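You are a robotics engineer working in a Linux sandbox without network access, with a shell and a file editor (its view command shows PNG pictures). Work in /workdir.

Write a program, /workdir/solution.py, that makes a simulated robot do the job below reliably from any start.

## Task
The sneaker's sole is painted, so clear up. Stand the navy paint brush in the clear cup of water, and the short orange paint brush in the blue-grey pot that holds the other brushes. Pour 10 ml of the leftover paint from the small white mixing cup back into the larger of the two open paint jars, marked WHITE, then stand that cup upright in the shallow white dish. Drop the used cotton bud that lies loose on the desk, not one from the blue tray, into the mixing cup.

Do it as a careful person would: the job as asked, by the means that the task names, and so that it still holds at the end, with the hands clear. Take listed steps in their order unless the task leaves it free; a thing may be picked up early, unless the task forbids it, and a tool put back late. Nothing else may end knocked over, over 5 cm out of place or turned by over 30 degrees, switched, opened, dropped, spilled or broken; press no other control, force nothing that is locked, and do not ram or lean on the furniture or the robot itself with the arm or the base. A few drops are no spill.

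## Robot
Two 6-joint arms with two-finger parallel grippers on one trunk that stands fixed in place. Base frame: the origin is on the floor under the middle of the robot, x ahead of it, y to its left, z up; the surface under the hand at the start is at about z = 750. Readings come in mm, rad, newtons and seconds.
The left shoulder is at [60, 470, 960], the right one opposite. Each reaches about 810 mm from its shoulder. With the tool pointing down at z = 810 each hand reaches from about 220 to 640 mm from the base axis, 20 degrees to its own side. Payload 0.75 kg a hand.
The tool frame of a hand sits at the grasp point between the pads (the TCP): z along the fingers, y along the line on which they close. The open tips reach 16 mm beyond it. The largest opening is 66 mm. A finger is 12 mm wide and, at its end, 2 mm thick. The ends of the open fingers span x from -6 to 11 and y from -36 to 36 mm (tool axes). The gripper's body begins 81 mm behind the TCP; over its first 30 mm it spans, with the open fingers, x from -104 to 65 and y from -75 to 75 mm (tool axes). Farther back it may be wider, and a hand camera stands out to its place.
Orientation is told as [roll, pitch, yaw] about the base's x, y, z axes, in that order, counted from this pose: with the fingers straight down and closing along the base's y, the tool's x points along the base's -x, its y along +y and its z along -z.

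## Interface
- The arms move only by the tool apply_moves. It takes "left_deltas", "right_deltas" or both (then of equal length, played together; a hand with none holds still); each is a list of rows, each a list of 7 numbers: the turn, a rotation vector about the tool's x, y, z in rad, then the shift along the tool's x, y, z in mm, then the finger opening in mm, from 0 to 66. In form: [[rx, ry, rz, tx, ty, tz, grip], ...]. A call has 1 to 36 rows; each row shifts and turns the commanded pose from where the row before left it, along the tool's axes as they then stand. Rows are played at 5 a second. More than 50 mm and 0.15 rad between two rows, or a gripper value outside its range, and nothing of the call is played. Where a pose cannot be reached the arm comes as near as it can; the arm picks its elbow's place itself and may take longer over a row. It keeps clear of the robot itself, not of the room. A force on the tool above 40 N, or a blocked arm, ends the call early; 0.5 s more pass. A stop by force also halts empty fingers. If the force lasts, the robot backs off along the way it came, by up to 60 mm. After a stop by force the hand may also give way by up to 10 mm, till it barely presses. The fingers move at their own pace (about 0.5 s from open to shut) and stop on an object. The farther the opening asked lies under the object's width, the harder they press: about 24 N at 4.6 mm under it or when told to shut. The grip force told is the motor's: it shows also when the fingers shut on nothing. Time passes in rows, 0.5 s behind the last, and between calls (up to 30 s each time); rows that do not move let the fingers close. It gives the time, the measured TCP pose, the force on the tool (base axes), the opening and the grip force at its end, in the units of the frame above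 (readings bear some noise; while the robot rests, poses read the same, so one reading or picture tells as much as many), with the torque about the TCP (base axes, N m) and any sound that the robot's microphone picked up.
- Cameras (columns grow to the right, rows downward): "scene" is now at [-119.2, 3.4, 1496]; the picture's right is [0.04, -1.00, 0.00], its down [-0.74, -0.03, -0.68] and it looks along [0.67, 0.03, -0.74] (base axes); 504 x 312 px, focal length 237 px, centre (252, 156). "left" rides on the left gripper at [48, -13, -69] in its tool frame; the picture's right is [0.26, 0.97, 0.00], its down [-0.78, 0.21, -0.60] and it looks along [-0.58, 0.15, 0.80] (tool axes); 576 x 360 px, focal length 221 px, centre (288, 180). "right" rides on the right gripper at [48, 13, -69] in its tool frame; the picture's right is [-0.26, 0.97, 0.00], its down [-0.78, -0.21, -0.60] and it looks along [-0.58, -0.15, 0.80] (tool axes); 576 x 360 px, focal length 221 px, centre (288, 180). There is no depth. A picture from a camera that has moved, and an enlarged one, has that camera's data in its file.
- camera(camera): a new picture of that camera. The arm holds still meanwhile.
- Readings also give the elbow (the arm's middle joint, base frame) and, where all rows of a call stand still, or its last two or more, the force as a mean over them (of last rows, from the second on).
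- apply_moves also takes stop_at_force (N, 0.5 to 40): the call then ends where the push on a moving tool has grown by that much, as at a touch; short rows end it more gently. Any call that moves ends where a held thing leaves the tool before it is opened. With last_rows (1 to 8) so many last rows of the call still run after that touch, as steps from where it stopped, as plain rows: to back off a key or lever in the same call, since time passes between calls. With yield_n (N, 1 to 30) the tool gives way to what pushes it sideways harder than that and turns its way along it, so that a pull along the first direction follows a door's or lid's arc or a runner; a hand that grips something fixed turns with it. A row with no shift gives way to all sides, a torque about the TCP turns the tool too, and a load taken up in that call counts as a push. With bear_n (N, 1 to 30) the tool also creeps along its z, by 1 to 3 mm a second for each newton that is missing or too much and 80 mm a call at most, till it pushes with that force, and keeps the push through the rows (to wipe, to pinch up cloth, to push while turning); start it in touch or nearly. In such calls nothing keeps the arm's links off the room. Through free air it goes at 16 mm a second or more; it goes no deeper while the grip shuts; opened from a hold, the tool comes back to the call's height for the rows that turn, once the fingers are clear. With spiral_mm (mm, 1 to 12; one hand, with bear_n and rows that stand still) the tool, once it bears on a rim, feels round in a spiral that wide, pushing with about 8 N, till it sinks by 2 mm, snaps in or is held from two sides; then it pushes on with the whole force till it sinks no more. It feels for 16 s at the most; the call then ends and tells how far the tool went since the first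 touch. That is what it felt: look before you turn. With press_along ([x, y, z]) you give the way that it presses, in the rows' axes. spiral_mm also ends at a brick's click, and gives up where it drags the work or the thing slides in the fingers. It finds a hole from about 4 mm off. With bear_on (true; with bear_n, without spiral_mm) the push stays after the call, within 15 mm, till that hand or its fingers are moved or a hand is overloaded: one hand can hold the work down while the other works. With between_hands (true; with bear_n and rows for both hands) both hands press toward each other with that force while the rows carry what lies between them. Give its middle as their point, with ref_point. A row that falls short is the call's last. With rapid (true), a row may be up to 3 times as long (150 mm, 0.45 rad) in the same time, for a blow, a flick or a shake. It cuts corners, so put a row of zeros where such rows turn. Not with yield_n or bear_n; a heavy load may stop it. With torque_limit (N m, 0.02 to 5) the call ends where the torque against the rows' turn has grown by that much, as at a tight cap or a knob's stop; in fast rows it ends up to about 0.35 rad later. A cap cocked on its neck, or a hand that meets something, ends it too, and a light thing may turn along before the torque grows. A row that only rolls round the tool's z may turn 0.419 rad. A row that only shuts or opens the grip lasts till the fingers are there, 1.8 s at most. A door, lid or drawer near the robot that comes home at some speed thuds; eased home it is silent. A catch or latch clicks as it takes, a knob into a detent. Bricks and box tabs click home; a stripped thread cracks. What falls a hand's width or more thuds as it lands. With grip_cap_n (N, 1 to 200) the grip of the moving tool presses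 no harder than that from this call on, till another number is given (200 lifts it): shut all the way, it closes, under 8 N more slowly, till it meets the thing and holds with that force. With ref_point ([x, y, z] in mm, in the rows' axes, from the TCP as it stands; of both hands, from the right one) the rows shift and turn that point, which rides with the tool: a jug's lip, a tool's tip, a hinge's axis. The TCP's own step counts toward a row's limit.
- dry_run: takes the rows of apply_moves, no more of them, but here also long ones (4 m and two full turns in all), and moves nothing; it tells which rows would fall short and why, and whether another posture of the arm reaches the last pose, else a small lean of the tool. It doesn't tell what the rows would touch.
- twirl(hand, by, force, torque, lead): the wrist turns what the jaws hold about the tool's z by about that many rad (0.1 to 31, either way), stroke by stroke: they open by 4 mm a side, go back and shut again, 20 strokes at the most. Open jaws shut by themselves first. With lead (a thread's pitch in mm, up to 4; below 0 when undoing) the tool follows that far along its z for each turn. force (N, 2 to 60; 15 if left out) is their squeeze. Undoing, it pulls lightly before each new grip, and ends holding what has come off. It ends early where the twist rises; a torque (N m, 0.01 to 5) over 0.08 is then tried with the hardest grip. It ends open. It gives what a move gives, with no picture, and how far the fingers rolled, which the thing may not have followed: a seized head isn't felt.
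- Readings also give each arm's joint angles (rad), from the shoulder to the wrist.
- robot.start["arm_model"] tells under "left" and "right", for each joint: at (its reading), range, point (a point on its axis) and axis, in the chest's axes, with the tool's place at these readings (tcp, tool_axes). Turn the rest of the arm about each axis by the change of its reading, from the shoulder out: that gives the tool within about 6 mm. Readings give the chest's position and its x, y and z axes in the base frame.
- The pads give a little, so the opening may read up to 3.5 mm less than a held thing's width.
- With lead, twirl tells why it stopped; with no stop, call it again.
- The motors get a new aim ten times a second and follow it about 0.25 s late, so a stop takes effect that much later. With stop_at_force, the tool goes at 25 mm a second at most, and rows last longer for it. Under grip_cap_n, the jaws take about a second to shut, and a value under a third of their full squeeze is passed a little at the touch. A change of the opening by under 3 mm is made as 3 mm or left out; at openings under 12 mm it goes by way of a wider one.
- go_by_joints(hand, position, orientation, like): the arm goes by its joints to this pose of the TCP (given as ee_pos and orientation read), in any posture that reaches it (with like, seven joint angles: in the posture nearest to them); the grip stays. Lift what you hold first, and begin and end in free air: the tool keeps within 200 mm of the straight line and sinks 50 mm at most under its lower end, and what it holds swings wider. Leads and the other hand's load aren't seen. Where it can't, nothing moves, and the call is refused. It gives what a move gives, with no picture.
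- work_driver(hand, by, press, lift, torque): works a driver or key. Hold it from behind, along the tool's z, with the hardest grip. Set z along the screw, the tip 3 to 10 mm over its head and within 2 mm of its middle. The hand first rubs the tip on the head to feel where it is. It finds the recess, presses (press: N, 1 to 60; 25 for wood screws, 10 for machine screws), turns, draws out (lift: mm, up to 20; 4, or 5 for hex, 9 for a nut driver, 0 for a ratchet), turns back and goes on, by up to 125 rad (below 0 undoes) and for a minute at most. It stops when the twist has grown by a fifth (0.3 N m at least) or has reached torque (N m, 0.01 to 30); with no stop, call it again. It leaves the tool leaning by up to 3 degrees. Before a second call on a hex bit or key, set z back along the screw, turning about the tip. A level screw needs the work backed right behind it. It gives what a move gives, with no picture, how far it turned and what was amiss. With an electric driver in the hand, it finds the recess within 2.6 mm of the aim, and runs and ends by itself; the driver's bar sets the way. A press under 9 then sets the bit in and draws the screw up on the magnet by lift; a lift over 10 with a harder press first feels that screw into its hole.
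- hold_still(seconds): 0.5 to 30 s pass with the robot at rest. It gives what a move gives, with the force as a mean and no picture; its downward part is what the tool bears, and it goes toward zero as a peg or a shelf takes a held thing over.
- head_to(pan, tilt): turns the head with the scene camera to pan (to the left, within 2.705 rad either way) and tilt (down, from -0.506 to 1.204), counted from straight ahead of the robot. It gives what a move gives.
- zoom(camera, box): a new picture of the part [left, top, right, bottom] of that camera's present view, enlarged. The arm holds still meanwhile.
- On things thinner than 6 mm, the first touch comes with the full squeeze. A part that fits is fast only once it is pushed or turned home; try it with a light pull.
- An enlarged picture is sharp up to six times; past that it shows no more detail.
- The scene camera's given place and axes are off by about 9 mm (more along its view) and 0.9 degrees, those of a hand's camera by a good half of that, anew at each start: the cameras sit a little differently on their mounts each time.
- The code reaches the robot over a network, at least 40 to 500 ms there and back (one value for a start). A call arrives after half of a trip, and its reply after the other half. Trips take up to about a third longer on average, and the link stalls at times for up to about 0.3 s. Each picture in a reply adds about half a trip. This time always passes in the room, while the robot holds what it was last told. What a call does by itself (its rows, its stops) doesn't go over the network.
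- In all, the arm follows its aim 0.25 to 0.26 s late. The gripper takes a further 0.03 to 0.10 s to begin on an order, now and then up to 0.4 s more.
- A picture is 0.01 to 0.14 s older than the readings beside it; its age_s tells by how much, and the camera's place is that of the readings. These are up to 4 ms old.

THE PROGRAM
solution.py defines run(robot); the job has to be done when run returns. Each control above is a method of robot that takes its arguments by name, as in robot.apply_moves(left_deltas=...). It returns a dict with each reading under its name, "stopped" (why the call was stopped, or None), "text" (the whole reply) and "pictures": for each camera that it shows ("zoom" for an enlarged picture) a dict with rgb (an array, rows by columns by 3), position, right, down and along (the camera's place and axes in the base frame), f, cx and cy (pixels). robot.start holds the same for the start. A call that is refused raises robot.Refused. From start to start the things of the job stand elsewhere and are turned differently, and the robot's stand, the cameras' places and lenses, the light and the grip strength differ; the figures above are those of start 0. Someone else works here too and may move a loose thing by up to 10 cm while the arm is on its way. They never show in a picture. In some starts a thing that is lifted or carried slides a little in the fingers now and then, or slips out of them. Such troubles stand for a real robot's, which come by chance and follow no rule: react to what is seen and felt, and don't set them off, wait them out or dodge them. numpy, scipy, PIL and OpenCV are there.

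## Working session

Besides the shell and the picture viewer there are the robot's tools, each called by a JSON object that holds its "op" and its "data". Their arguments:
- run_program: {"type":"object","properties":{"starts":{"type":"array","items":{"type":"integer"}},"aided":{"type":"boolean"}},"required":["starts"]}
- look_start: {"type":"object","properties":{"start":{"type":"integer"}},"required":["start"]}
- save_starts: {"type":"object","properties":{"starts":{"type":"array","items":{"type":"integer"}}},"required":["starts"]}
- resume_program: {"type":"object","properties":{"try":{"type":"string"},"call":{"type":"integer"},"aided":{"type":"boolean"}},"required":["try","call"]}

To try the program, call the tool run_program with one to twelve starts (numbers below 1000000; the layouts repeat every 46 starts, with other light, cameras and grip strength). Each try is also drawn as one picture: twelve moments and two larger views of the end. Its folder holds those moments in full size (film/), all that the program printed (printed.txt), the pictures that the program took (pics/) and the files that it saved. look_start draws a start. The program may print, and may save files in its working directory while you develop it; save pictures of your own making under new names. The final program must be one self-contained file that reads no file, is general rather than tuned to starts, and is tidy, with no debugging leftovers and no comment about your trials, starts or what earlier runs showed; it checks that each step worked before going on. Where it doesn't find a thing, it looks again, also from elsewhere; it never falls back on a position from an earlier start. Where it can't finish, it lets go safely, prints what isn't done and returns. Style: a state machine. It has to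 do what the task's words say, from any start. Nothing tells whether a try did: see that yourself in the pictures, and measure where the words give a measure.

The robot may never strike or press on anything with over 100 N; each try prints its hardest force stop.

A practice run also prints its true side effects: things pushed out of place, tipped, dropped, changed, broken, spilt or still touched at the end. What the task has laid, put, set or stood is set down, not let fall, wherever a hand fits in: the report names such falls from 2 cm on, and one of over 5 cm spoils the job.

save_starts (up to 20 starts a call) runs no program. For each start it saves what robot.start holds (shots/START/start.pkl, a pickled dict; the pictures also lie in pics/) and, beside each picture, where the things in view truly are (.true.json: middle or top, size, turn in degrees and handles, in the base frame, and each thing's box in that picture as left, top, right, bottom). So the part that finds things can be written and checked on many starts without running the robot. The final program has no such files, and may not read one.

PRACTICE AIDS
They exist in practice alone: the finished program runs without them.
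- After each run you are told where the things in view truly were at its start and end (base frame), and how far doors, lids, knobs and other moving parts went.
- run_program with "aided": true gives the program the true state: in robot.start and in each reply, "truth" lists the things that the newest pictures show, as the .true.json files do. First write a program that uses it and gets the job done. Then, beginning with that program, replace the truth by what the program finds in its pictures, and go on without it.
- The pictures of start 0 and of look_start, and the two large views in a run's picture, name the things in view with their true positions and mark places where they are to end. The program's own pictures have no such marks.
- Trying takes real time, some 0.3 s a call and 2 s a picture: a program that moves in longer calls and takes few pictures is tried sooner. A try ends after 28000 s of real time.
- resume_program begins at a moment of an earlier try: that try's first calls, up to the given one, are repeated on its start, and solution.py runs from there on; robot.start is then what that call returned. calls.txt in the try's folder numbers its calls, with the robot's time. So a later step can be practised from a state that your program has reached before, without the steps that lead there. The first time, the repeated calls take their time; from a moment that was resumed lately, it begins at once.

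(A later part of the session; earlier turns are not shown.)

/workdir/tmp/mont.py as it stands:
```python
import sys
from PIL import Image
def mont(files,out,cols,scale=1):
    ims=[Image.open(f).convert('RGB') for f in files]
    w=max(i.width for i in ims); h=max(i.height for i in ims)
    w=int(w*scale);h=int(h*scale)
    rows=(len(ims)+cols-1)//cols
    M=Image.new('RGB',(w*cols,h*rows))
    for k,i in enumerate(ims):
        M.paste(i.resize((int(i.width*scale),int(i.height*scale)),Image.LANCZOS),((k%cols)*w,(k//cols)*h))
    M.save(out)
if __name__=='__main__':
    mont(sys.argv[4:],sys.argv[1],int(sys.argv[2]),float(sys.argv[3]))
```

View /workdir/tmp/a.png

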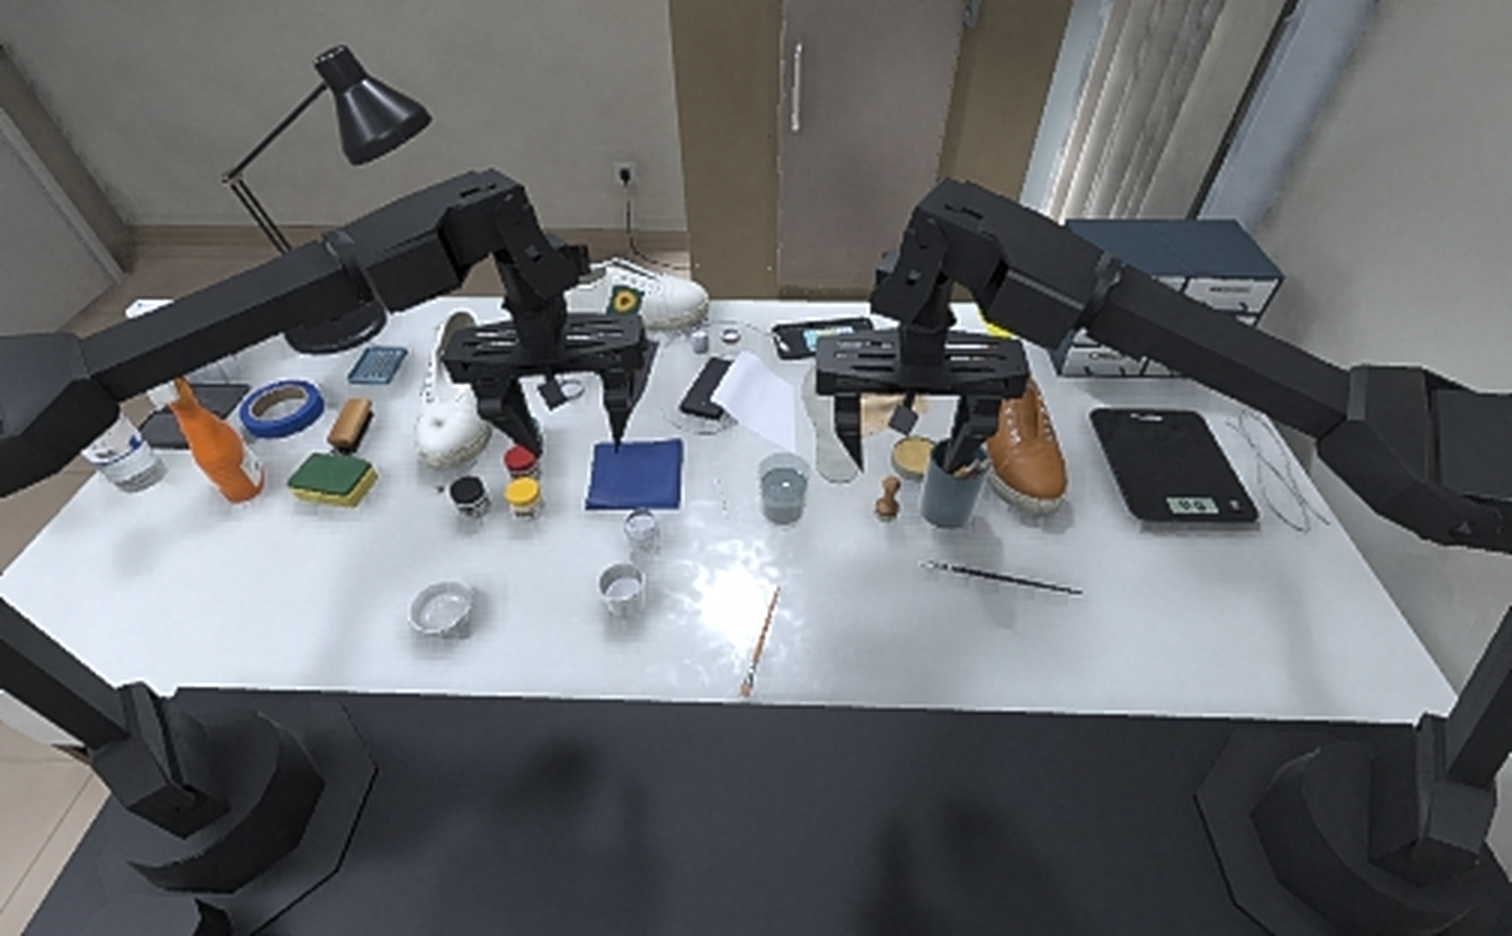

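View /workdir/tmp/b.png

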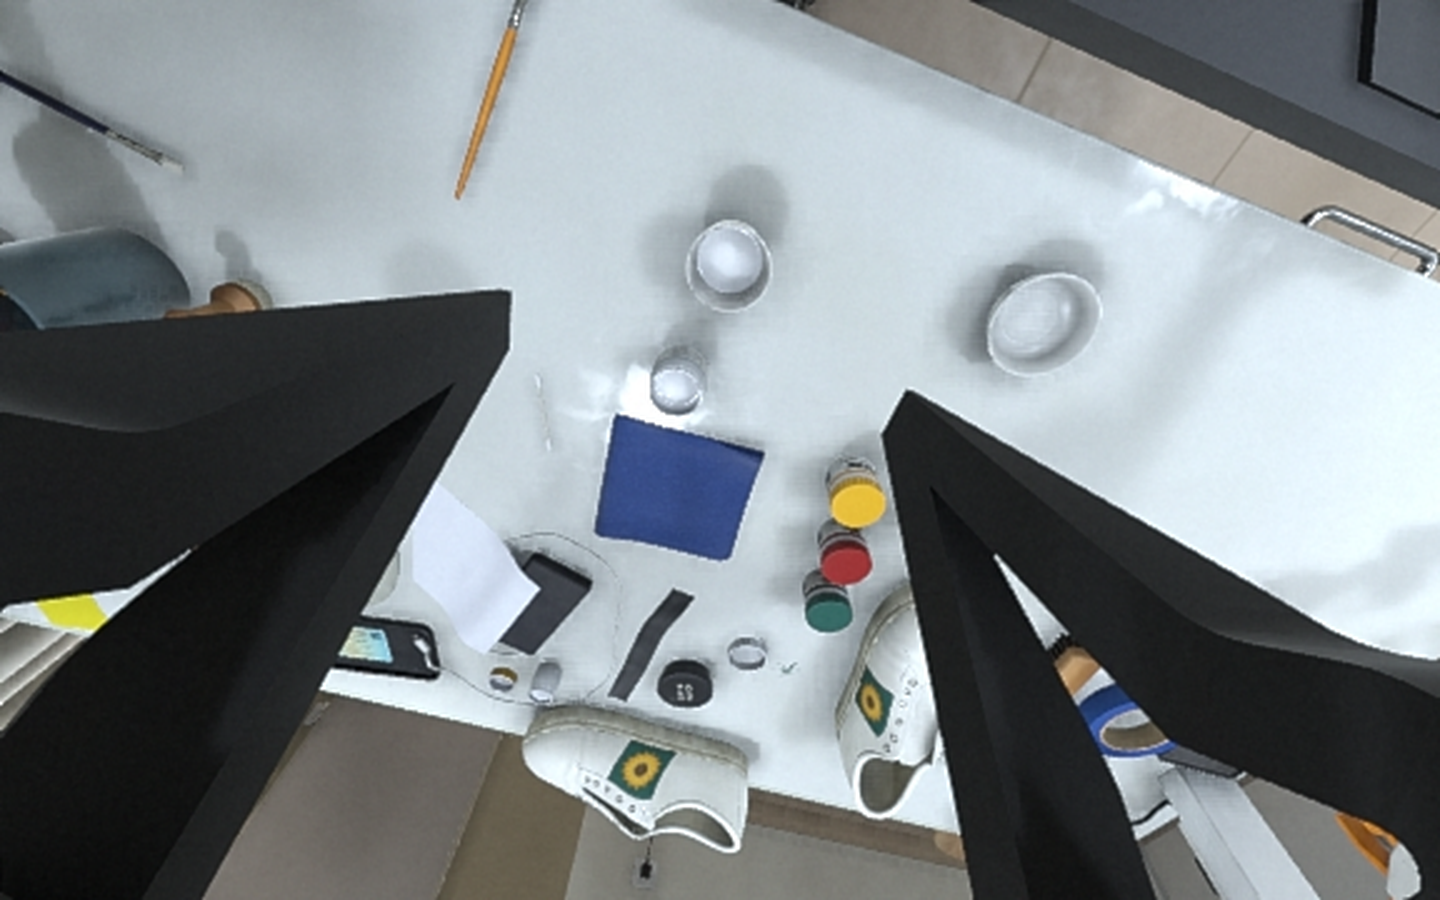

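View /workdir/tmp/c.png

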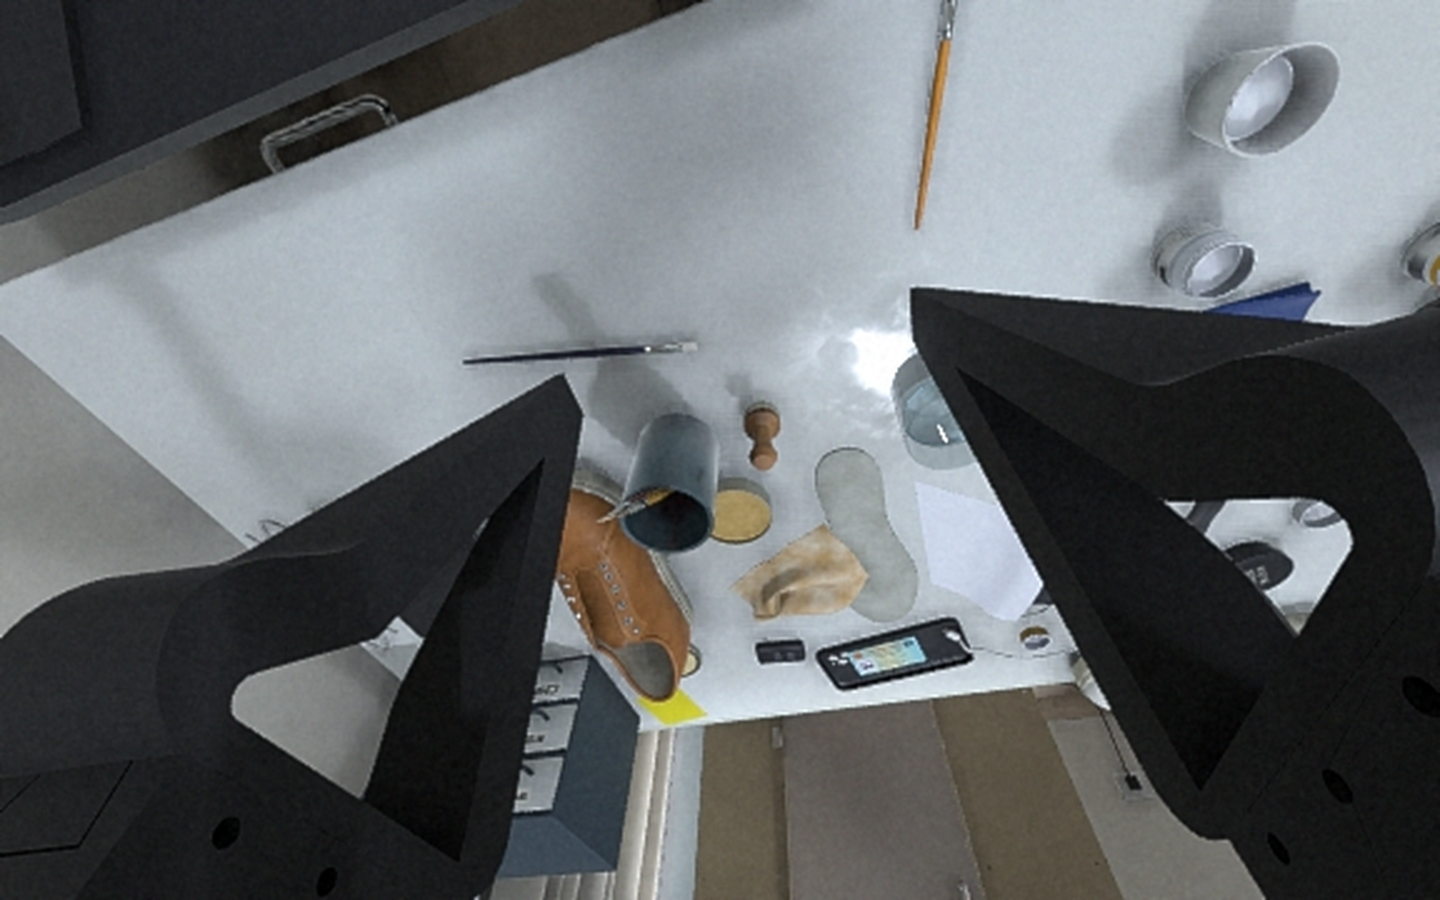

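```bash
cd /workdir; cat > tmp/lay.py <<'E'
import json,glob,collections,pickle
import numpy as np
names=collections.defaultdict(list)
for s in range(30):
    th={}
    for f in glob.glob(f'shots/{s}/pics/*.true.json'):
        for t in json.load(open(f))['things']: th[t['name']]=t
    for n,t in th.items(): names[n].append((s,t))
for n,l in names.items():
    print('==',n,len(l))
    if n in('navy paint brush','rinsing cup','short orange paint brush','brush pot','mixing cup','white paint jar','white paint dish','cotton bud'):
        for s,t in l: print('  ',s,t['centre'],t.get('size'),t.get('yaw'),t.get('tilt'),t.get('foot_top_z'))
    else:
        c=np.array([t['centre'] for s,t in l]); print('   ',c.min(0),c.max(0),l[0][1].get('size'))
E
python3 tmp/lay.py
```

```text
== navy paint brush 30
   0 [391.0, -273.0, 753.0] [200.0, 8.0, 7.0] 79.0 0 [749.0, 758.0]
   1 [385.0, -324.0, 753.0] [200.0, 8.0, 7.0] 97.0 0 [749.0, 758.0]
   2 [303.0, -379.0, 753.0] [200.0, 8.0, 7.0] -15.0 0 [749.0, 758.0]
   3 [281.0, -258.0, 753.0] [200.0, 8.0, 7.0] -51.0 0 [749.0, 758.0]
   4 [294.0, -228.0, 753.0] [200.0, 8.0, 7.0] -91.0 0 [749.0, 758.0]
   5 [371.0, -282.0, 753.0] [200.0, 8.0, 7.0] -1.0 0 [749.0, 758.0]
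   6 [297.0, -205.0, 753.0] [200.0, 8.0, 7.0] 112.0 0 [749.0, 758.0]
   7 [269.0, -318.0, 753.0] [200.0, 8.0, 7.0] -39.0 0 [749.0, 758.0]
   8 [278.0, -353.0, 753.0] [200.0, 8.0, 7.0] -140.0 0 [749.0, 758.0]
   9 [282.0, -379.0, 753.0] [200.0, 8.0, 7.0] 40.0 0 [749.0, 758.0]
   10 [295.0, -434.0, 753.0] [200.0, 8.0, 7.0] 87.0 0 [749.0, 758.0]
   11 [337.0, -198.0, 753.0] [200.0, 8.0, 7.0] 132.0 0 [749.0, 758.0]
   12 [342.0, -373.0, 753.0] [200.0, 8.0, 7.0] 115.0 0 [749.0, 758.0]
   13 [357.0, -349.0, 753.0] [200.0, 8.0, 7.0] -59.0 0 [749.0, 758.0]
   14 [248.0, -185.0, 753.0] [200.0, 8.0, 7.0] -59.0 0 [749.0, 758.0]
   15 [279.0, -247.0, 753.0] [200.0, 8.0, 7.0] -103.0 0 [749.0, 758.0]
   16 [268.0, -363.0, 753.0] [200.0, 8.0, 7.0] -36.0 0 [749.0, 758.0]
   17 [258.0, -220.0, 753.0] [200.0, 8.0, 7.0] 93.0 0 [749.0, 758.0]
   18 [328.0, -138.0, 753.0] [200.0, 8.0, 7.0] -120.0 0 [749.0, 758.0]
   19 [301.0, -312.0, 753.0] [200.0, 8.0, 7.0] -180.0 0 [749.0, 758.0]
   20 [418.0, -284.0, 753.0] [200.0, 8.0, 7.0] 75.0 0 [749.0, 758.0]
   21 [378.0, -335.0, 753.0] [200.0, 8.0, 7.0] -74.0 0 [749.0, 758.0]
   22 [301.0, -348.0, 753.0] [200.0, 8.0, 7.0] -20.0 0 [749.0, 758.0]
   23 [246.0, -268.0, 753.0] [200.0, 8.0, 7.0] -64.0 0 [749.0, 758.0]
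   24 [313.0, -309.0, 753.0] [200.0, 8.0, 7.0] -134.0 0 [749.0, 758.0]
   25 [327.0, -90.0, 753.0] [200.0, 8.0, 7.0] -64.0 0 [749.0, 758.0]
   26 [333.0, -220.0, 753.0] [200.0, 8.0, 7.0] -46.0 0 [749.0, 758.0]
   27 [301.0, -298.0, 753.0] [200.0, 8.0, 7.0] 129.0 0 [749.0, 758.0]
   28 [351.0, -165.0, 753.0] [200.0, 8.0, 7.0] -164.0 0 [749.0, 758.0]
   29 [272.0, -350.0, 753.0] [200.0, 8.0, 7.0] 151.0 0 [749.0, 758.0]
== rinsing cup 30
   0 [490.0, -2.0, 793.0] [68.0, 66.0, 85.0] -123.0 0 [750.0, 835.0]
   1 [460.0, -56.0, 793.0] [68.0, 66.0, 85.0] 113.0 0 [750.0, 835.0]
   2 [457.0, -94.0, 793.0] [68.0, 66.0, 85.0] 133.0 0 [750.0, 835.0]
   3 [500.0, -85.0, 793.0] [68.0, 66.0, 85.0] -92.0 0 [750.0, 835.0]
   4 [477.0, -119.0, 793.0] [68.0, 66.0, 85.0] -154.0 0 [750.0, 835.0]
   5 [488.0, -12.0, 793.0] [68.0, 66.0, 85.0] 92.0 0 [750.0, 835.0]
   6 [496.0, -62.0, 793.0] [68.0, 66.0, 85.0] 4.0 0 [750.0, 835.0]
   7 [452.0, -55.0, 793.0] [68.0, 66.0, 85.0] 169.0 0 [750.0, 835.0]
   8 [456.0, -113.0, 793.0] [68.0, 66.0, 85.0] 125.0 0 [750.0, 835.0]
   9 [446.0, -163.0, 793.0] [68.0, 66.0, 85.0] 180.0 0 [750.0, 835.0]
   10 [432.0, -173.0, 793.0] [68.0, 66.0, 85.0] 81.0 0 [750.0, 835.0]
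   11 [588.0, 75.0, 793.0] [68.0, 66.0, 85.0] 81.0 0 [750.0, 835.0]
   12 [480.0, -115.0, 793.0] [68.0, 66.0, 85.0] 89.0 0 [750.0, 835.0]
   13 [479.0, -150.0, 793.0] [68.0, 66.0, 85.0] -145.0 0 [750.0, 835.0]
   14 [455.0, -64.0, 793.0] [68.0, 66.0, 85.0] 40.0 0 [750.0, 835.0]
   15 [477.0, -164.0, 793.0] [68.0, 66.0, 85.0] 135.0 0 [750.0, 835.0]
   16 [496.0, -113.0, 793.0] [68.0, 66.0, 85.0] 180.0 0 [750.0, 835.0]
   17 [497.0, 6.0, 793.0] [68.0, 66.0, 85.0] -78.0 0 [750.0, 835.0]
   18 [539.0, -103.0, 793.0] [68.0, 66.0, 85.0] -97.0 0 [750.0, 835.0]
   19 [475.0, -1.0, 793.0] [68.0, 66.0, 85.0] 89.0 0 [750.0, 835.0]
   20 [535.0, 58.0, 793.0] [68.0, 66.0, 85.0] 143.0 0 [750.0, 835.0]
   21 [480.0, -129.0, 793.0] [68.0, 66.0, 85.0] -27.0 0 [750.0, 835.0]
   22 [484.0, -113.0, 793.0] [68.0, 66.0, 85.0] -58.0 0 [750.0, 835.0]
   23 [444.0, -60.0, 793.0] [68.0, 66.0, 85.0] 43.0 0 [750.0, 835.0]
   24 [472.0, -175.0, 793.0] [68.0, 66.0, 85.0] -4.0 0 [750.0, 835.0]
   25 [526.0, 67.0, 793.0] [68.0, 66.0, 85.0] 3.0 0 [750.0, 835.0]
   26 [455.0, -50.0, 793.0] [68.0, 66.0, 85.0] -30.0 0 [750.0, 835.0]
   27 [408.0, -65.0, 793.0] [68.0, 66.0, 85.0] 117.0 0 [750.0, 835.0]
   28 [569.0, 9.0, 793.0] [68.0, 66.0, 85.0] -2.0 0 [750.0, 835.0]
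   29 [496.0, -163.0, 793.0] [68.0, 66.0, 85.0] 180.0 0 [750.0, 835.0]
== short orange paint brush 30
   0 [296.0, 21.0, 753.0] [150.0, 12.0, 7.0] 166.0 1 [749.0, 758.0]
   1 [287.0, -37.0, 753.0] [150.0, 12.0, 7.0] -86.0 1 [749.0, 758.0]
   2 [324.0, -217.0, 753.0] [150.0, 12.0, 7.0] -22.0 1 [749.0, 758.0]
   3 [260.0, -68.0, 753.0] [150.0, 12.0, 7.0] 58.0 1 [749.0, 758.0]
   4 [259.0, -158.0, 753.0] [150.0, 12.0, 7.0] -92.0 1 [749.0, 758.0]
   5 [372.0, -69.0, 753.0] [150.0, 12.0, 7.0] 85.0 1 [749.0, 758.0]
   6 [286.0, -47.0, 753.0] [150.0, 12.0, 7.0] -161.0 1 [749.0, 758.0]
   7 [233.0, -121.0, 753.0] [150.0, 12.0, 7.0] 94.0 1 [749.0, 758.0]
   8 [231.0, -196.0, 753.0] [150.0, 12.0, 7.0] 109.0 1 [749.0, 758.0]
   9 [242.0, -5.0, 753.0] [150.0, 12.0, 7.0] 0.0 1 [749.0, 758.0]
   10 [308.0, -222.0, 753.0] [150.0, 12.0, 7.0] -36.0 1 [749.0, 758.0]
   11 [290.0, -33.0, 753.0] [150.0, 12.0, 7.0] 113.0 1 [749.0, 758.0]
   12 [343.0, -69.0, 753.0] [150.0, 12.0, 7.0] -120.0 1 [749.0, 758.0]
   13 [260.0, -174.0, 753.0] [150.0, 12.0, 7.0] -95.0 1 [749.0, 758.0]
   14 [322.0, -8.0, 753.0] [150.0, 12.0, 7.0] -81.0 1 [749.0, 758.0]
   15 [289.0, -81.0, 753.0] [150.0, 12.0, 7.0] 167.0 1 [749.0, 758.0]
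   16 [314.0, -138.0, 753.0] [150.0, 12.0, 7.0] 85.0 1 [749.0, 758.0]
   17 [369.0, -42.0, 753.0] [150.0, 12.0, 7.0] -156.0 1 [749.0, 758.0]
   18 [462.0, 8.0, 753.0] [150.0, 12.0, 7.0] 90.0 1 [749.0, 758.0]
   19 [343.0, -180.0, 753.0] [150.0, 12.0, 7.0] -144.0 1 [749.0, 758.0]
   20 [408.0, -95.0, 753.0] [150.0, 12.0, 7.0] 60.0 1 [749.0, 758.0]
   21 [284.0, -196.0, 753.0] [150.0, 12.0, 7.0] 74.0 1 [749.0, 758.0]
   22 [293.0, -191.0, 753.0] [150.0, 12.0, 7.0] 96.0 1 [749.0, 758.0]
   23 [265.0, -115.0, 753.0] [150.0, 12.0, 7.0] -18.0 1 [749.0, 758.0]
   24 [377.0, -90.0, 753.0] [150.0, 12.0, 7.0] 119.0 1 [749.0, 758.0]
   25 [337.0, 53.0, 753.0] [150.0, 12.0, 7.0] 165.0 1 [749.0, 758.0]
   26 [255.0, -77.0, 753.0] [150.0, 12.0, 7.0] -149.0 1 [749.0, 758.0]
   27 [302.0, 20.0, 753.0] [150.0, 12.0, 7.0] -169.0 1 [749.0, 758.0]
   28 [341.0, -85.0, 753.0] [150.0, 12.0, 7.0] 174.0 1 [749.0, 758.0]
   29 [374.0, -154.0, 753.0] [150.0, 12.0, 7.0] 33.0 1 [749.0, 758.0]
== brush pot 30
   0 [505.0, -225.0, 800.0] [76.0, 76.0, 100.0] 180.0 0 [750.0, 850.0]
   1 [505.0, -325.0, 800.0] [76.0, 76.0, 100.0] 180.0 0 [750.0, 850.0]
   2 [505.0, -275.0, 800.0] [76.0, 76.0, 100.0] 180.0 0 [750.0, 850.0]
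   3 [505.0, -275.0, 800.0] [76.0, 76.0, 100.0] 180.0 0 [750.0, 850.0]
   4 [505.0, -325.0, 800.0] [76.0, 76.0, 100.0] 180.0 0 [750.0, 850.0]
   5 [505.0, -225.0, 800.0] [76.0, 76.0, 100.0] 180.0 0 [750.0, 850.0]
   6 [505.0, -275.0, 800.0] [76.0, 76.0, 100.0] 180.0 0 [750.0, 850.0]
   7 [455.0, -275.0, 800.0] [76.0, 76.0, 100.0] 180.0 0 [750.0, 850.0]
   8 [505.0, -325.0, 800.0] [76.0, 76.0, 100.0] 180.0 0 [750.0, 850.0]
   9 [455.0, -325.0, 800.0] [76.0, 76.0, 100.0] 180.0 0 [750.0, 850.0]
   10 [455.0, -325.0, 800.0] [76.0, 76.0, 100.0] 180.0 0 [750.0, 850.0]
   11 [555.0, -175.0, 800.0] [76.0, 76.0, 100.0] 180.0 0 [750.0, 850.0]
   12 [505.0, -325.0, 800.0] [76.0, 76.0, 100.0] 180.0 0 [750.0, 850.0]
   13 [505.0, -325.0, 800.0] [76.0, 76.0, 100.0] 180.0 0 [750.0, 850.0]
   14 [505.0, -225.0, 800.0] [76.0, 76.0, 100.0] 180.0 0 [750.0, 850.0]
   15 [505.0, -325.0, 800.0] [76.0, 76.0, 100.0] 180.0 0 [750.0, 850.0]
   16 [505.0, -275.0, 800.0] [76.0, 76.0, 100.0] 180.0 0 [750.0, 850.0]
   17 [505.0, -225.0, 800.0] [76.0, 76.0, 100.0] 180.0 0 [750.0, 850.0]
   18 [555.0, -275.0, 800.0] [76.0, 76.0, 100.0] 180.0 0 [750.0, 850.0]
   19 [505.0, -225.0, 800.0] [76.0, 76.0, 100.0] 180.0 0 [750.0, 850.0]
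   20 [555.0, -175.0, 800.0] [76.0, 76.0, 100.0] 180.0 0 [750.0, 850.0]
   21 [505.0, -325.0, 800.0] [76.0, 76.0, 100.0] 180.0 0 [750.0, 850.0]
   22 [505.0, -325.0, 800.0] [76.0, 76.0, 100.0] 180.0 0 [750.0, 850.0]
   23 [455.0, -275.0, 800.0] [76.0, 76.0, 100.0] 180.0 0 [750.0, 850.0]
   24 [505.0, -325.0, 800.0] [76.0, 76.0, 100.0] 180.0 0 [750.0, 850.0]
   25 [555.0, -175.0, 800.0] [76.0, 76.0, 100.0] 180.0 0 [750.0, 850.0]
   26 [505.0, -225.0, 800.0] [76.0, 76.0, 100.0] 180.0 0 [750.0, 850.0]
   27 [455.0, -225.0, 800.0] [76.0, 76.0, 100.0] 180.0 0 [750.0, 850.0]
   28 [505.0, -225.0, 800.0] [76.0, 76.0, 100.0] 180.0 0 [750.0, 850.0]
   29 [505.0, -325.0, 800.0] [76.0, 76.0, 100.0] 180.0 0 [750.0, 850.0]
== mixing cup 30
   0 [343.0, 189.0, 773.0] [54.0, 53.0, 45.0] 171.0 0 [750.0, 795.0]
   1 [391.0, 81.0, 773.0] [54.0, 53.0, 45.0] -84.0 0 [750.0, 795.0]
   2 [335.0, 107.0, 773.0] [54.0, 53.0, 45.0] 68.0 0 [750.0, 795.0]
   3 [355.0, 145.0, 773.0] [54.0, 53.0, 45.0] -161.0 0 [750.0, 795.0]
   4 [405.0, -4.0, 773.0] [54.0, 53.0, 45.0] -150.0 0 [750.0, 795.0]
   5 [252.0, 189.0, 773.0] [54.0, 53.0, 45.0] -177.0 0 [750.0, 795.0]
   6 [426.0, 59.0, 773.0] [54.0, 53.0, 45.0] 99.0 0 [750.0, 795.0]
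   7 [356.0, -63.0, 773.0] [54.0, 53.0, 45.0] -168.0 0 [750.0, 795.0]
   8 [242.0, -55.0, 773.0] [54.0, 53.0, 45.0] 101.0 0 [750.0, 795.0]
   9 [250.0, -107.0, 773.0] [54.0, 53.0, 45.0] 168.0 0 [750.0, 795.0]
   10 [388.0, -78.0, 773.0] [54.0, 53.0, 45.0] 93.0 0 [750.0, 795.0]
   11 [428.0, 30.0, 773.0] [54.0, 53.0, 45.0] -37.0 0 [750.0, 795.0]
   12 [238.0, -61.0, 773.0] [54.0, 53.0, 45.0] -91.0 0 [750.0, 795.0]
   13 [264.0, -35.0, 773.0] [54.0, 53.0, 45.0] 91.0 0 [750.0, 795.0]
   14 [419.0, 71.0, 773.0] [54.0, 53.0, 45.0] 90.0 0 [750.0, 795.0]
   15 [286.0, 12.0, 773.0] [54.0, 53.0, 45.0] -147.0 0 [750.0, 795.0]
   16 [443.0, -29.0, 773.0] [54.0, 53.0, 45.0] -166.0 0 [750.0, 795.0]
   17 [371.0, 89.0, 773.0] [54.0, 53.0, 45.0] -83.0 0 [750.0, 795.0]
   18 [289.0, 124.0, 773.0] [54.0, 53.0, 45.0] 52.0 0 [750.0, 795.0]
   19 [408.0, 130.0, 773.0] [54.0, 53.0, 45.0] -74.0 0 [750.0, 795.0]
   20 [401.0, 32.0, 773.0] [54.0, 53.0, 45.0] 145.0 0 [750.0, 795.0]
   21 [246.0, 8.0, 773.0] [54.0, 53.0, 45.0] -79.0 0 [750.0, 795.0]
   22 [250.0, -50.0, 773.0] [54.0, 53.0, 45.0] 30.0 0 [750.0, 795.0]
   23 [314.0, 67.0, 773.0] [54.0, 53.0, 45.0] -79.0 0 [750.0, 795.0]
   24 [364.0, 37.0, 773.0] [54.0, 53.0, 45.0] -36.0 0 [750.0, 795.0]
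   25 [340.0, 170.0, 773.0] [54.0, 53.0, 45.0] 154.0 0 [750.0, 795.0]
   26 [257.0, 192.0, 773.0] [54.0, 53.0, 45.0] -136.0 0 [750.0, 795.0]
   27 [287.0, 138.0, 773.0] [54.0, 53.0, 45.0] -86.0 0 [750.0, 795.0]
   28 [431.0, -13.0, 773.0] [54.0, 53.0, 45.0] -141.0 0 [750.0, 795.0]
   29 [416.0, -35.0, 773.0] [54.0, 53.0, 45.0] -129.0 0 [750.0, 795.0]
== white paint jar 30
   0 [439.0, 181.0, 771.0] [42.0, 42.0, 42.0] 26.0 0 [750.0, 792.0]
   1 [320.0, 89.0, 771.0] [42.0, 42.0, 42.0] -12.0 0 [750.0, 792.0]
   2 [318.0, 179.0, 771.0] [42.0, 42.0, 42.0] -171.0 0 [750.0, 792.0]
   3 [402.0, 233.0, 771.0] [42.0, 42.0, 42.0] -129.0 0 [750.0, 792.0]
   4 [440.0, 96.0, 771.0] [42.0, 42.0, 42.0] 178.0 0 [750.0, 792.0]
   5 [454.0, 267.0, 771.0] [42.0, 42.0, 42.0] -124.0 0 [750.0, 792.0]
   6 [353.0, 127.0, 771.0] [42.0, 42.0, 42.0] 134.0 0 [750.0, 792.0]
   7 [268.0, 81.0, 771.0] [42.0, 42.0, 42.0] 139.0 0 [750.0, 792.0]
   8 [352.0, 152.0, 771.0] [42.0, 42.0, 42.0] 30.0 0 [750.0, 792.0]
   9 [401.0, 167.0, 771.0] [42.0, 42.0, 42.0] 108.0 0 [750.0, 792.0]
   10 [360.0, 68.0, 771.0] [42.0, 42.0, 42.0] 18.0 0 [750.0, 792.0]
   11 [483.0, 273.0, 771.0] [42.0, 42.0, 42.0] 73.0 0 [750.0, 792.0]
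   12 [317.0, 63.0, 771.0] [42.0, 42.0, 42.0] 133.0 0 [750.0, 792.0]
   13 [368.0, 114.0, 771.0] [42.0, 42.0, 42.0] 13.0 0 [750.0, 792.0]
   14 [382.0, 160.0, 771.0] [42.0, 42.0, 42.0] -102.0 0 [750.0, 792.0]
   15 [446.0, 118.0, 771.0] [42.0, 42.0, 42.0] 13.0 0 [750.0, 792.0]
   16 [391.0, 118.0, 771.0] [42.0, 42.0, 42.0] -130.0 0 [750.0, 792.0]
   17 [445.0, 173.0, 771.0] [42.0, 42.0, 42.0] 53.0 0 [750.0, 792.0]
   18 [496.0, 201.0, 771.0] [42.0, 42.0, 42.0] 145.0 0 [750.0, 792.0]
   19 [357.0, 311.0, 771.0] [42.0, 42.0, 42.0] 160.0 0 [750.0, 792.0]
   20 [447.0, 319.0, 771.0] [42.0, 42.0, 42.0] 6.0 0 [750.0, 792.0]
   21 [419.0, 138.0, 771.0] [42.0, 42.0, 42.0] 24.0 0 [750.0, 792.0]
   22 [313.0, 77.0, 771.0] [42.0, 42.0, 42.0] 95.0 0 [750.0, 792.0]
   23 [396.0, 52.0, 771.0] [42.0, 42.0, 42.0] -38.0 0 [750.0, 792.0]
   24 [408.0, 173.0, 771.0] [42.0, 42.0, 42.0] 85.0 0 [750.0, 792.0]
   25 [419.0, 218.0, 771.0] [42.0, 42.0, 42.0] 1.0 0 [750.0, 792.0]
   26 [450.0, 254.0, 771.0] [42.0, 42.0, 42.0] 125.0 0 [750.0, 792.0]
   27 [360.0, 266.0, 771.0] [42.0, 42.0, 42.0] -139.0 0 [750.0, 792.0]
   28 [398.0, 249.0, 771.0] [42.0, 42.0, 42.0] -154.0 0 [750.0, 792.0]
   29 [338.0, 81.0, 771.0] [42.0, 42.0, 42.0] 175.0 0 [750.0, 792.0]
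== white paint dish 30
   0 [314.0, 403.0, 764.0] [72.0, 70.0, 29.0] 56.0 0 [750.0, 779.0]
   1 [262.0, 199.0, 764.0] [72.0, 70.0, 29.0] -133.0 0 [750.0, 779.0]
   2 [328.0, 353.0, 764.0] [72.0, 70.0, 29.0] -180.0 0 [750.0, 779.0]
   3 [255.0, 275.0, 764.0] [72.0, 70.0, 29.0] 121.0 0 [750.0, 779.0]
   4 [371.0, 257.0, 764.0] [72.0, 70.0, 29.0] 143.0 0 [750.0, 779.0]
   5 [360.0, 398.0, 764.0] [72.0, 70.0, 29.0] 71.0 0 [750.0, 779.0]
   6 [237.0, 323.0, 764.0] [72.0, 70.0, 29.0] 81.0 0 [750.0, 779.0]
   7 [341.0, 289.0, 764.0] [72.0, 70.0, 29.0] 126.0 0 [750.0, 779.0]
   8 [295.0, 342.0, 764.0] [72.0, 70.0, 29.0] 121.0 0 [750.0, 779.0]
   9 [241.0, 124.0, 764.0] [72.0, 70.0, 29.0] 115.0 0 [750.0, 779.0]
   10 [269.0, 165.0, 764.0] [72.0, 70.0, 29.0] -112.0 0 [750.0, 779.0]
   11 [387.0, 239.0, 764.0] [72.0, 70.0, 29.0] 47.0 0 [750.0, 779.0]
   12 [238.0, 220.0, 764.0] [72.0, 70.0, 29.0] -170.0 0 [750.0, 779.0]
   13 [290.0, 115.0, 764.0] [72.0, 70.0, 29.0] -97.0 0 [750.0, 779.0]
   14 [402.0, 409.0, 764.0] [72.0, 70.0, 29.0] -2.0 0 [750.0, 779.0]
   15 [243.0, 166.0, 764.0] [72.0, 70.0, 29.0] 86.0 0 [750.0, 779.0]
   16 [275.0, 369.0, 764.0] [72.0, 70.0, 29.0] -128.0 0 [750.0, 779.0]
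   17 [373.0, 328.0, 764.0] [72.0, 70.0, 29.0] 97.0 0 [750.0, 779.0]
   18 [281.0, 301.0, 764.0] [72.0, 70.0, 29.0] -87.0 0 [750.0, 779.0]
   19 [335.0, 425.0, 764.0] [72.0, 70.0, 29.0] 31.0 0 [750.0, 779.0]
   20 [298.0, 341.0, 764.0] [72.0, 70.0, 29.0] -158.0 0 [750.0, 779.0]
   21 [282.0, 196.0, 764.0] [72.0, 70.0, 29.0] -70.0 0 [750.0, 779.0]
   22 [352.0, 327.0, 764.0] [72.0, 70.0, 29.0] -101.0 0 [750.0, 779.0]
   23 [299.0, 273.0, 764.0] [72.0, 70.0, 29.0] 65.0 0 [750.0, 779.0]
   24 [353.0, 269.0, 764.0] [72.0, 70.0, 29.0] -179.0 0 [750.0, 779.0]
   25 [347.0, 305.0, 764.0] [72.0, 70.0, 29.0] 112.0 0 [750.0, 779.0]
   26 [353.0, 157.0, 764.0] [72.0, 70.0, 29.0] -5.0 0 [750.0, 779.0]
   27 [298.0, 421.0, 764.0] [72.0, 70.0, 29.0] -36.0 0 [750.0, 779.0]
   28 [237.0, 188.0, 764.0] [72.0, 70.0, 29.0] 178.0 0 [750.0, 779.0]
   29 [345.0, 327.0, 764.0] [72.0, 70.0, 29.0] -47.0 0 [750.0, 779.0]
== cotton bud 25
   0 [514.0, 84.0, 752.0] [72.0, 5.0, 5.0] -163.0 0 [750.0, 755.0]
   1 [556.0, -80.0, 752.0] [72.0, 5.0, 5.0] 34.0 0 [750.0, 755.0]
   2 [561.0, 17.0, 752.0] [72.0, 5.0, 5.0] -10.0 0 [750.0, 755.0]
   3 [565.0, 29.0, 752.0] [72.0, 5.0, 5.0] 105.0 0 [750.0, 755.0]
   4 [573.0, -67.0, 752.0] [72.0, 5.0, 5.0] 132.0 0 [750.0, 755.0]
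   5 [466.0, 126.0, 752.0] [72.0, 5.0, 5.0] -107.0 0 [750.0, 755.0]
   7 [408.0, 58.0, 752.0] [72.0, 5.0, 5.0] 131.0 0 [750.0, 755.0]
   8 [548.0, -5.0, 752.0] [72.0, 5.0, 5.0] -158.0 0 [750.0, 755.0]
   9 [459.0, -72.0, 752.0] [72.0, 5.0, 5.0] 145.0 0 [750.0, 755.0]
   10 [519.0, -16.0, 752.0] [72.0, 5.0, 5.0] 57.0 0 [750.0, 755.0]
   11 [590.0, 165.0, 752.0] [72.0, 5.0, 5.0] 17.0 0 [750.0, 755.0]
   12 [549.0, -91.0, 752.0] [72.0, 5.0, 5.0] 112.0 0 [750.0, 755.0]
   13 [490.0, -81.0, 752.0] [72.0, 5.0, 5.0] -11.0 0 [750.0, 755.0]
   14 [535.0, 26.0, 752.0] [72.0, 5.0, 5.0] 74.0 0 [750.0, 755.0]
   15 [565.0, 26.0, 752.0] [72.0, 5.0, 5.0] 13.0 0 [750.0, 755.0]
   16 [467.0, 50.0, 752.0] [72.0, 5.0, 5.0] -148.0 0 [750.0, 755.0]
   17 [499.0, 78.0, 752.0] [72.0, 5.0, 5.0] 10.0 0 [750.0, 755.0]
   19 [553.0, 83.0, 752.0] [72.0, 5.0, 5.0] -152.0 0 [750.0, 755.0]
   20 [555.0, 151.0, 752.0] [72.0, 5.0, 5.0] -8.0 0 [750.0, 755.0]
   21 [555.0, 7.0, 752.0] [72.0, 5.0, 5.0] 161.0 0 [750.0, 755.0]
   22 [523.0, 2.0, 752.0] [72.0, 5.0, 5.0] 28.0 0 [750.0, 755.0]
   23 [543.0, -32.0, 752.0] [72.0, 5.0, 5.0] -94.0 0 [750.0, 755.0]
   26 [520.0, 60.0, 752.0] [72.0, 5.0, 5.0] 132.0 0 [750.0, 755.0]
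   27 [432.0, 95.0, 752.0] [72.0, 5.0, 5.0] 71.0 0 [750.0, 755.0]
   28 [487.0, 62.0, 752.0] [72.0, 5.0, 5.0] -151.0 0 [750.0, 755.0]
== red paint brush 20
    [ 434. -332.  838.] [ 535. -182.  838.] [190.0, 13.0, 7.0]
== yellow paint brush 29
    [ 434. -319.  837.] [ 534. -169.  837.] [190.0, 7.0, 7.0]
== wax dauber 29
    [ 442. -242.  785.] [542. -92. 785.] [32.0, 32.0, 70.0]
== yellow jar cap 30
    [434. 246. 789.] [534. 396. 789.] [44.0, 43.0, 12.0]
== yellow paint jar 28
    [434. 246. 771.] [534. 396. 771.] [42.0, 42.0, 42.0]
== folded cleaning cloth 26
    [505. 110. 753.] [605. 260. 753.] None
== black jar cap 14
    [486. 322. 789.] [536. 472. 789.] [44.0, 43.0, 12.0]
== red jar cap 22
    [497. 266. 789.] [597. 416. 789.] [44.0, 43.0, 12.0]
== red paint jar 7
    [497. 266. 771.] [547. 366. 771.] [42.0, 42.0, 42.0]
== open wax tin 20
    [ 540. -295.  760.] [ 640. -145.  760.] [74.0, 74.0, 20.0]
== black paint jar 5
    [486. 322. 771.] [536. 472. 771.] [42.0, 42.0, 42.0]
== brown sneaker 3
    [ 579. -435.  801.] [ 629. -335.  801.] [285.0, 102.0, 103.0]
== middle desk drawer 2
    [359. 175. 633.] [359. 175. 633.] None
== grey insole 2
    [ 632. -127.  752.] [632. -77. 752.] [270.0, 88.0, 4.0]
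```

```bash
cd /workdir; python3 tmp/mont.py tmp/a.png 3 1.3 $(for i in 1 2 3 4 5 6 7 8 9 10 11 12; do echo shots/$i/pics/000_scene.png; done)
```

```text
(no output)
```

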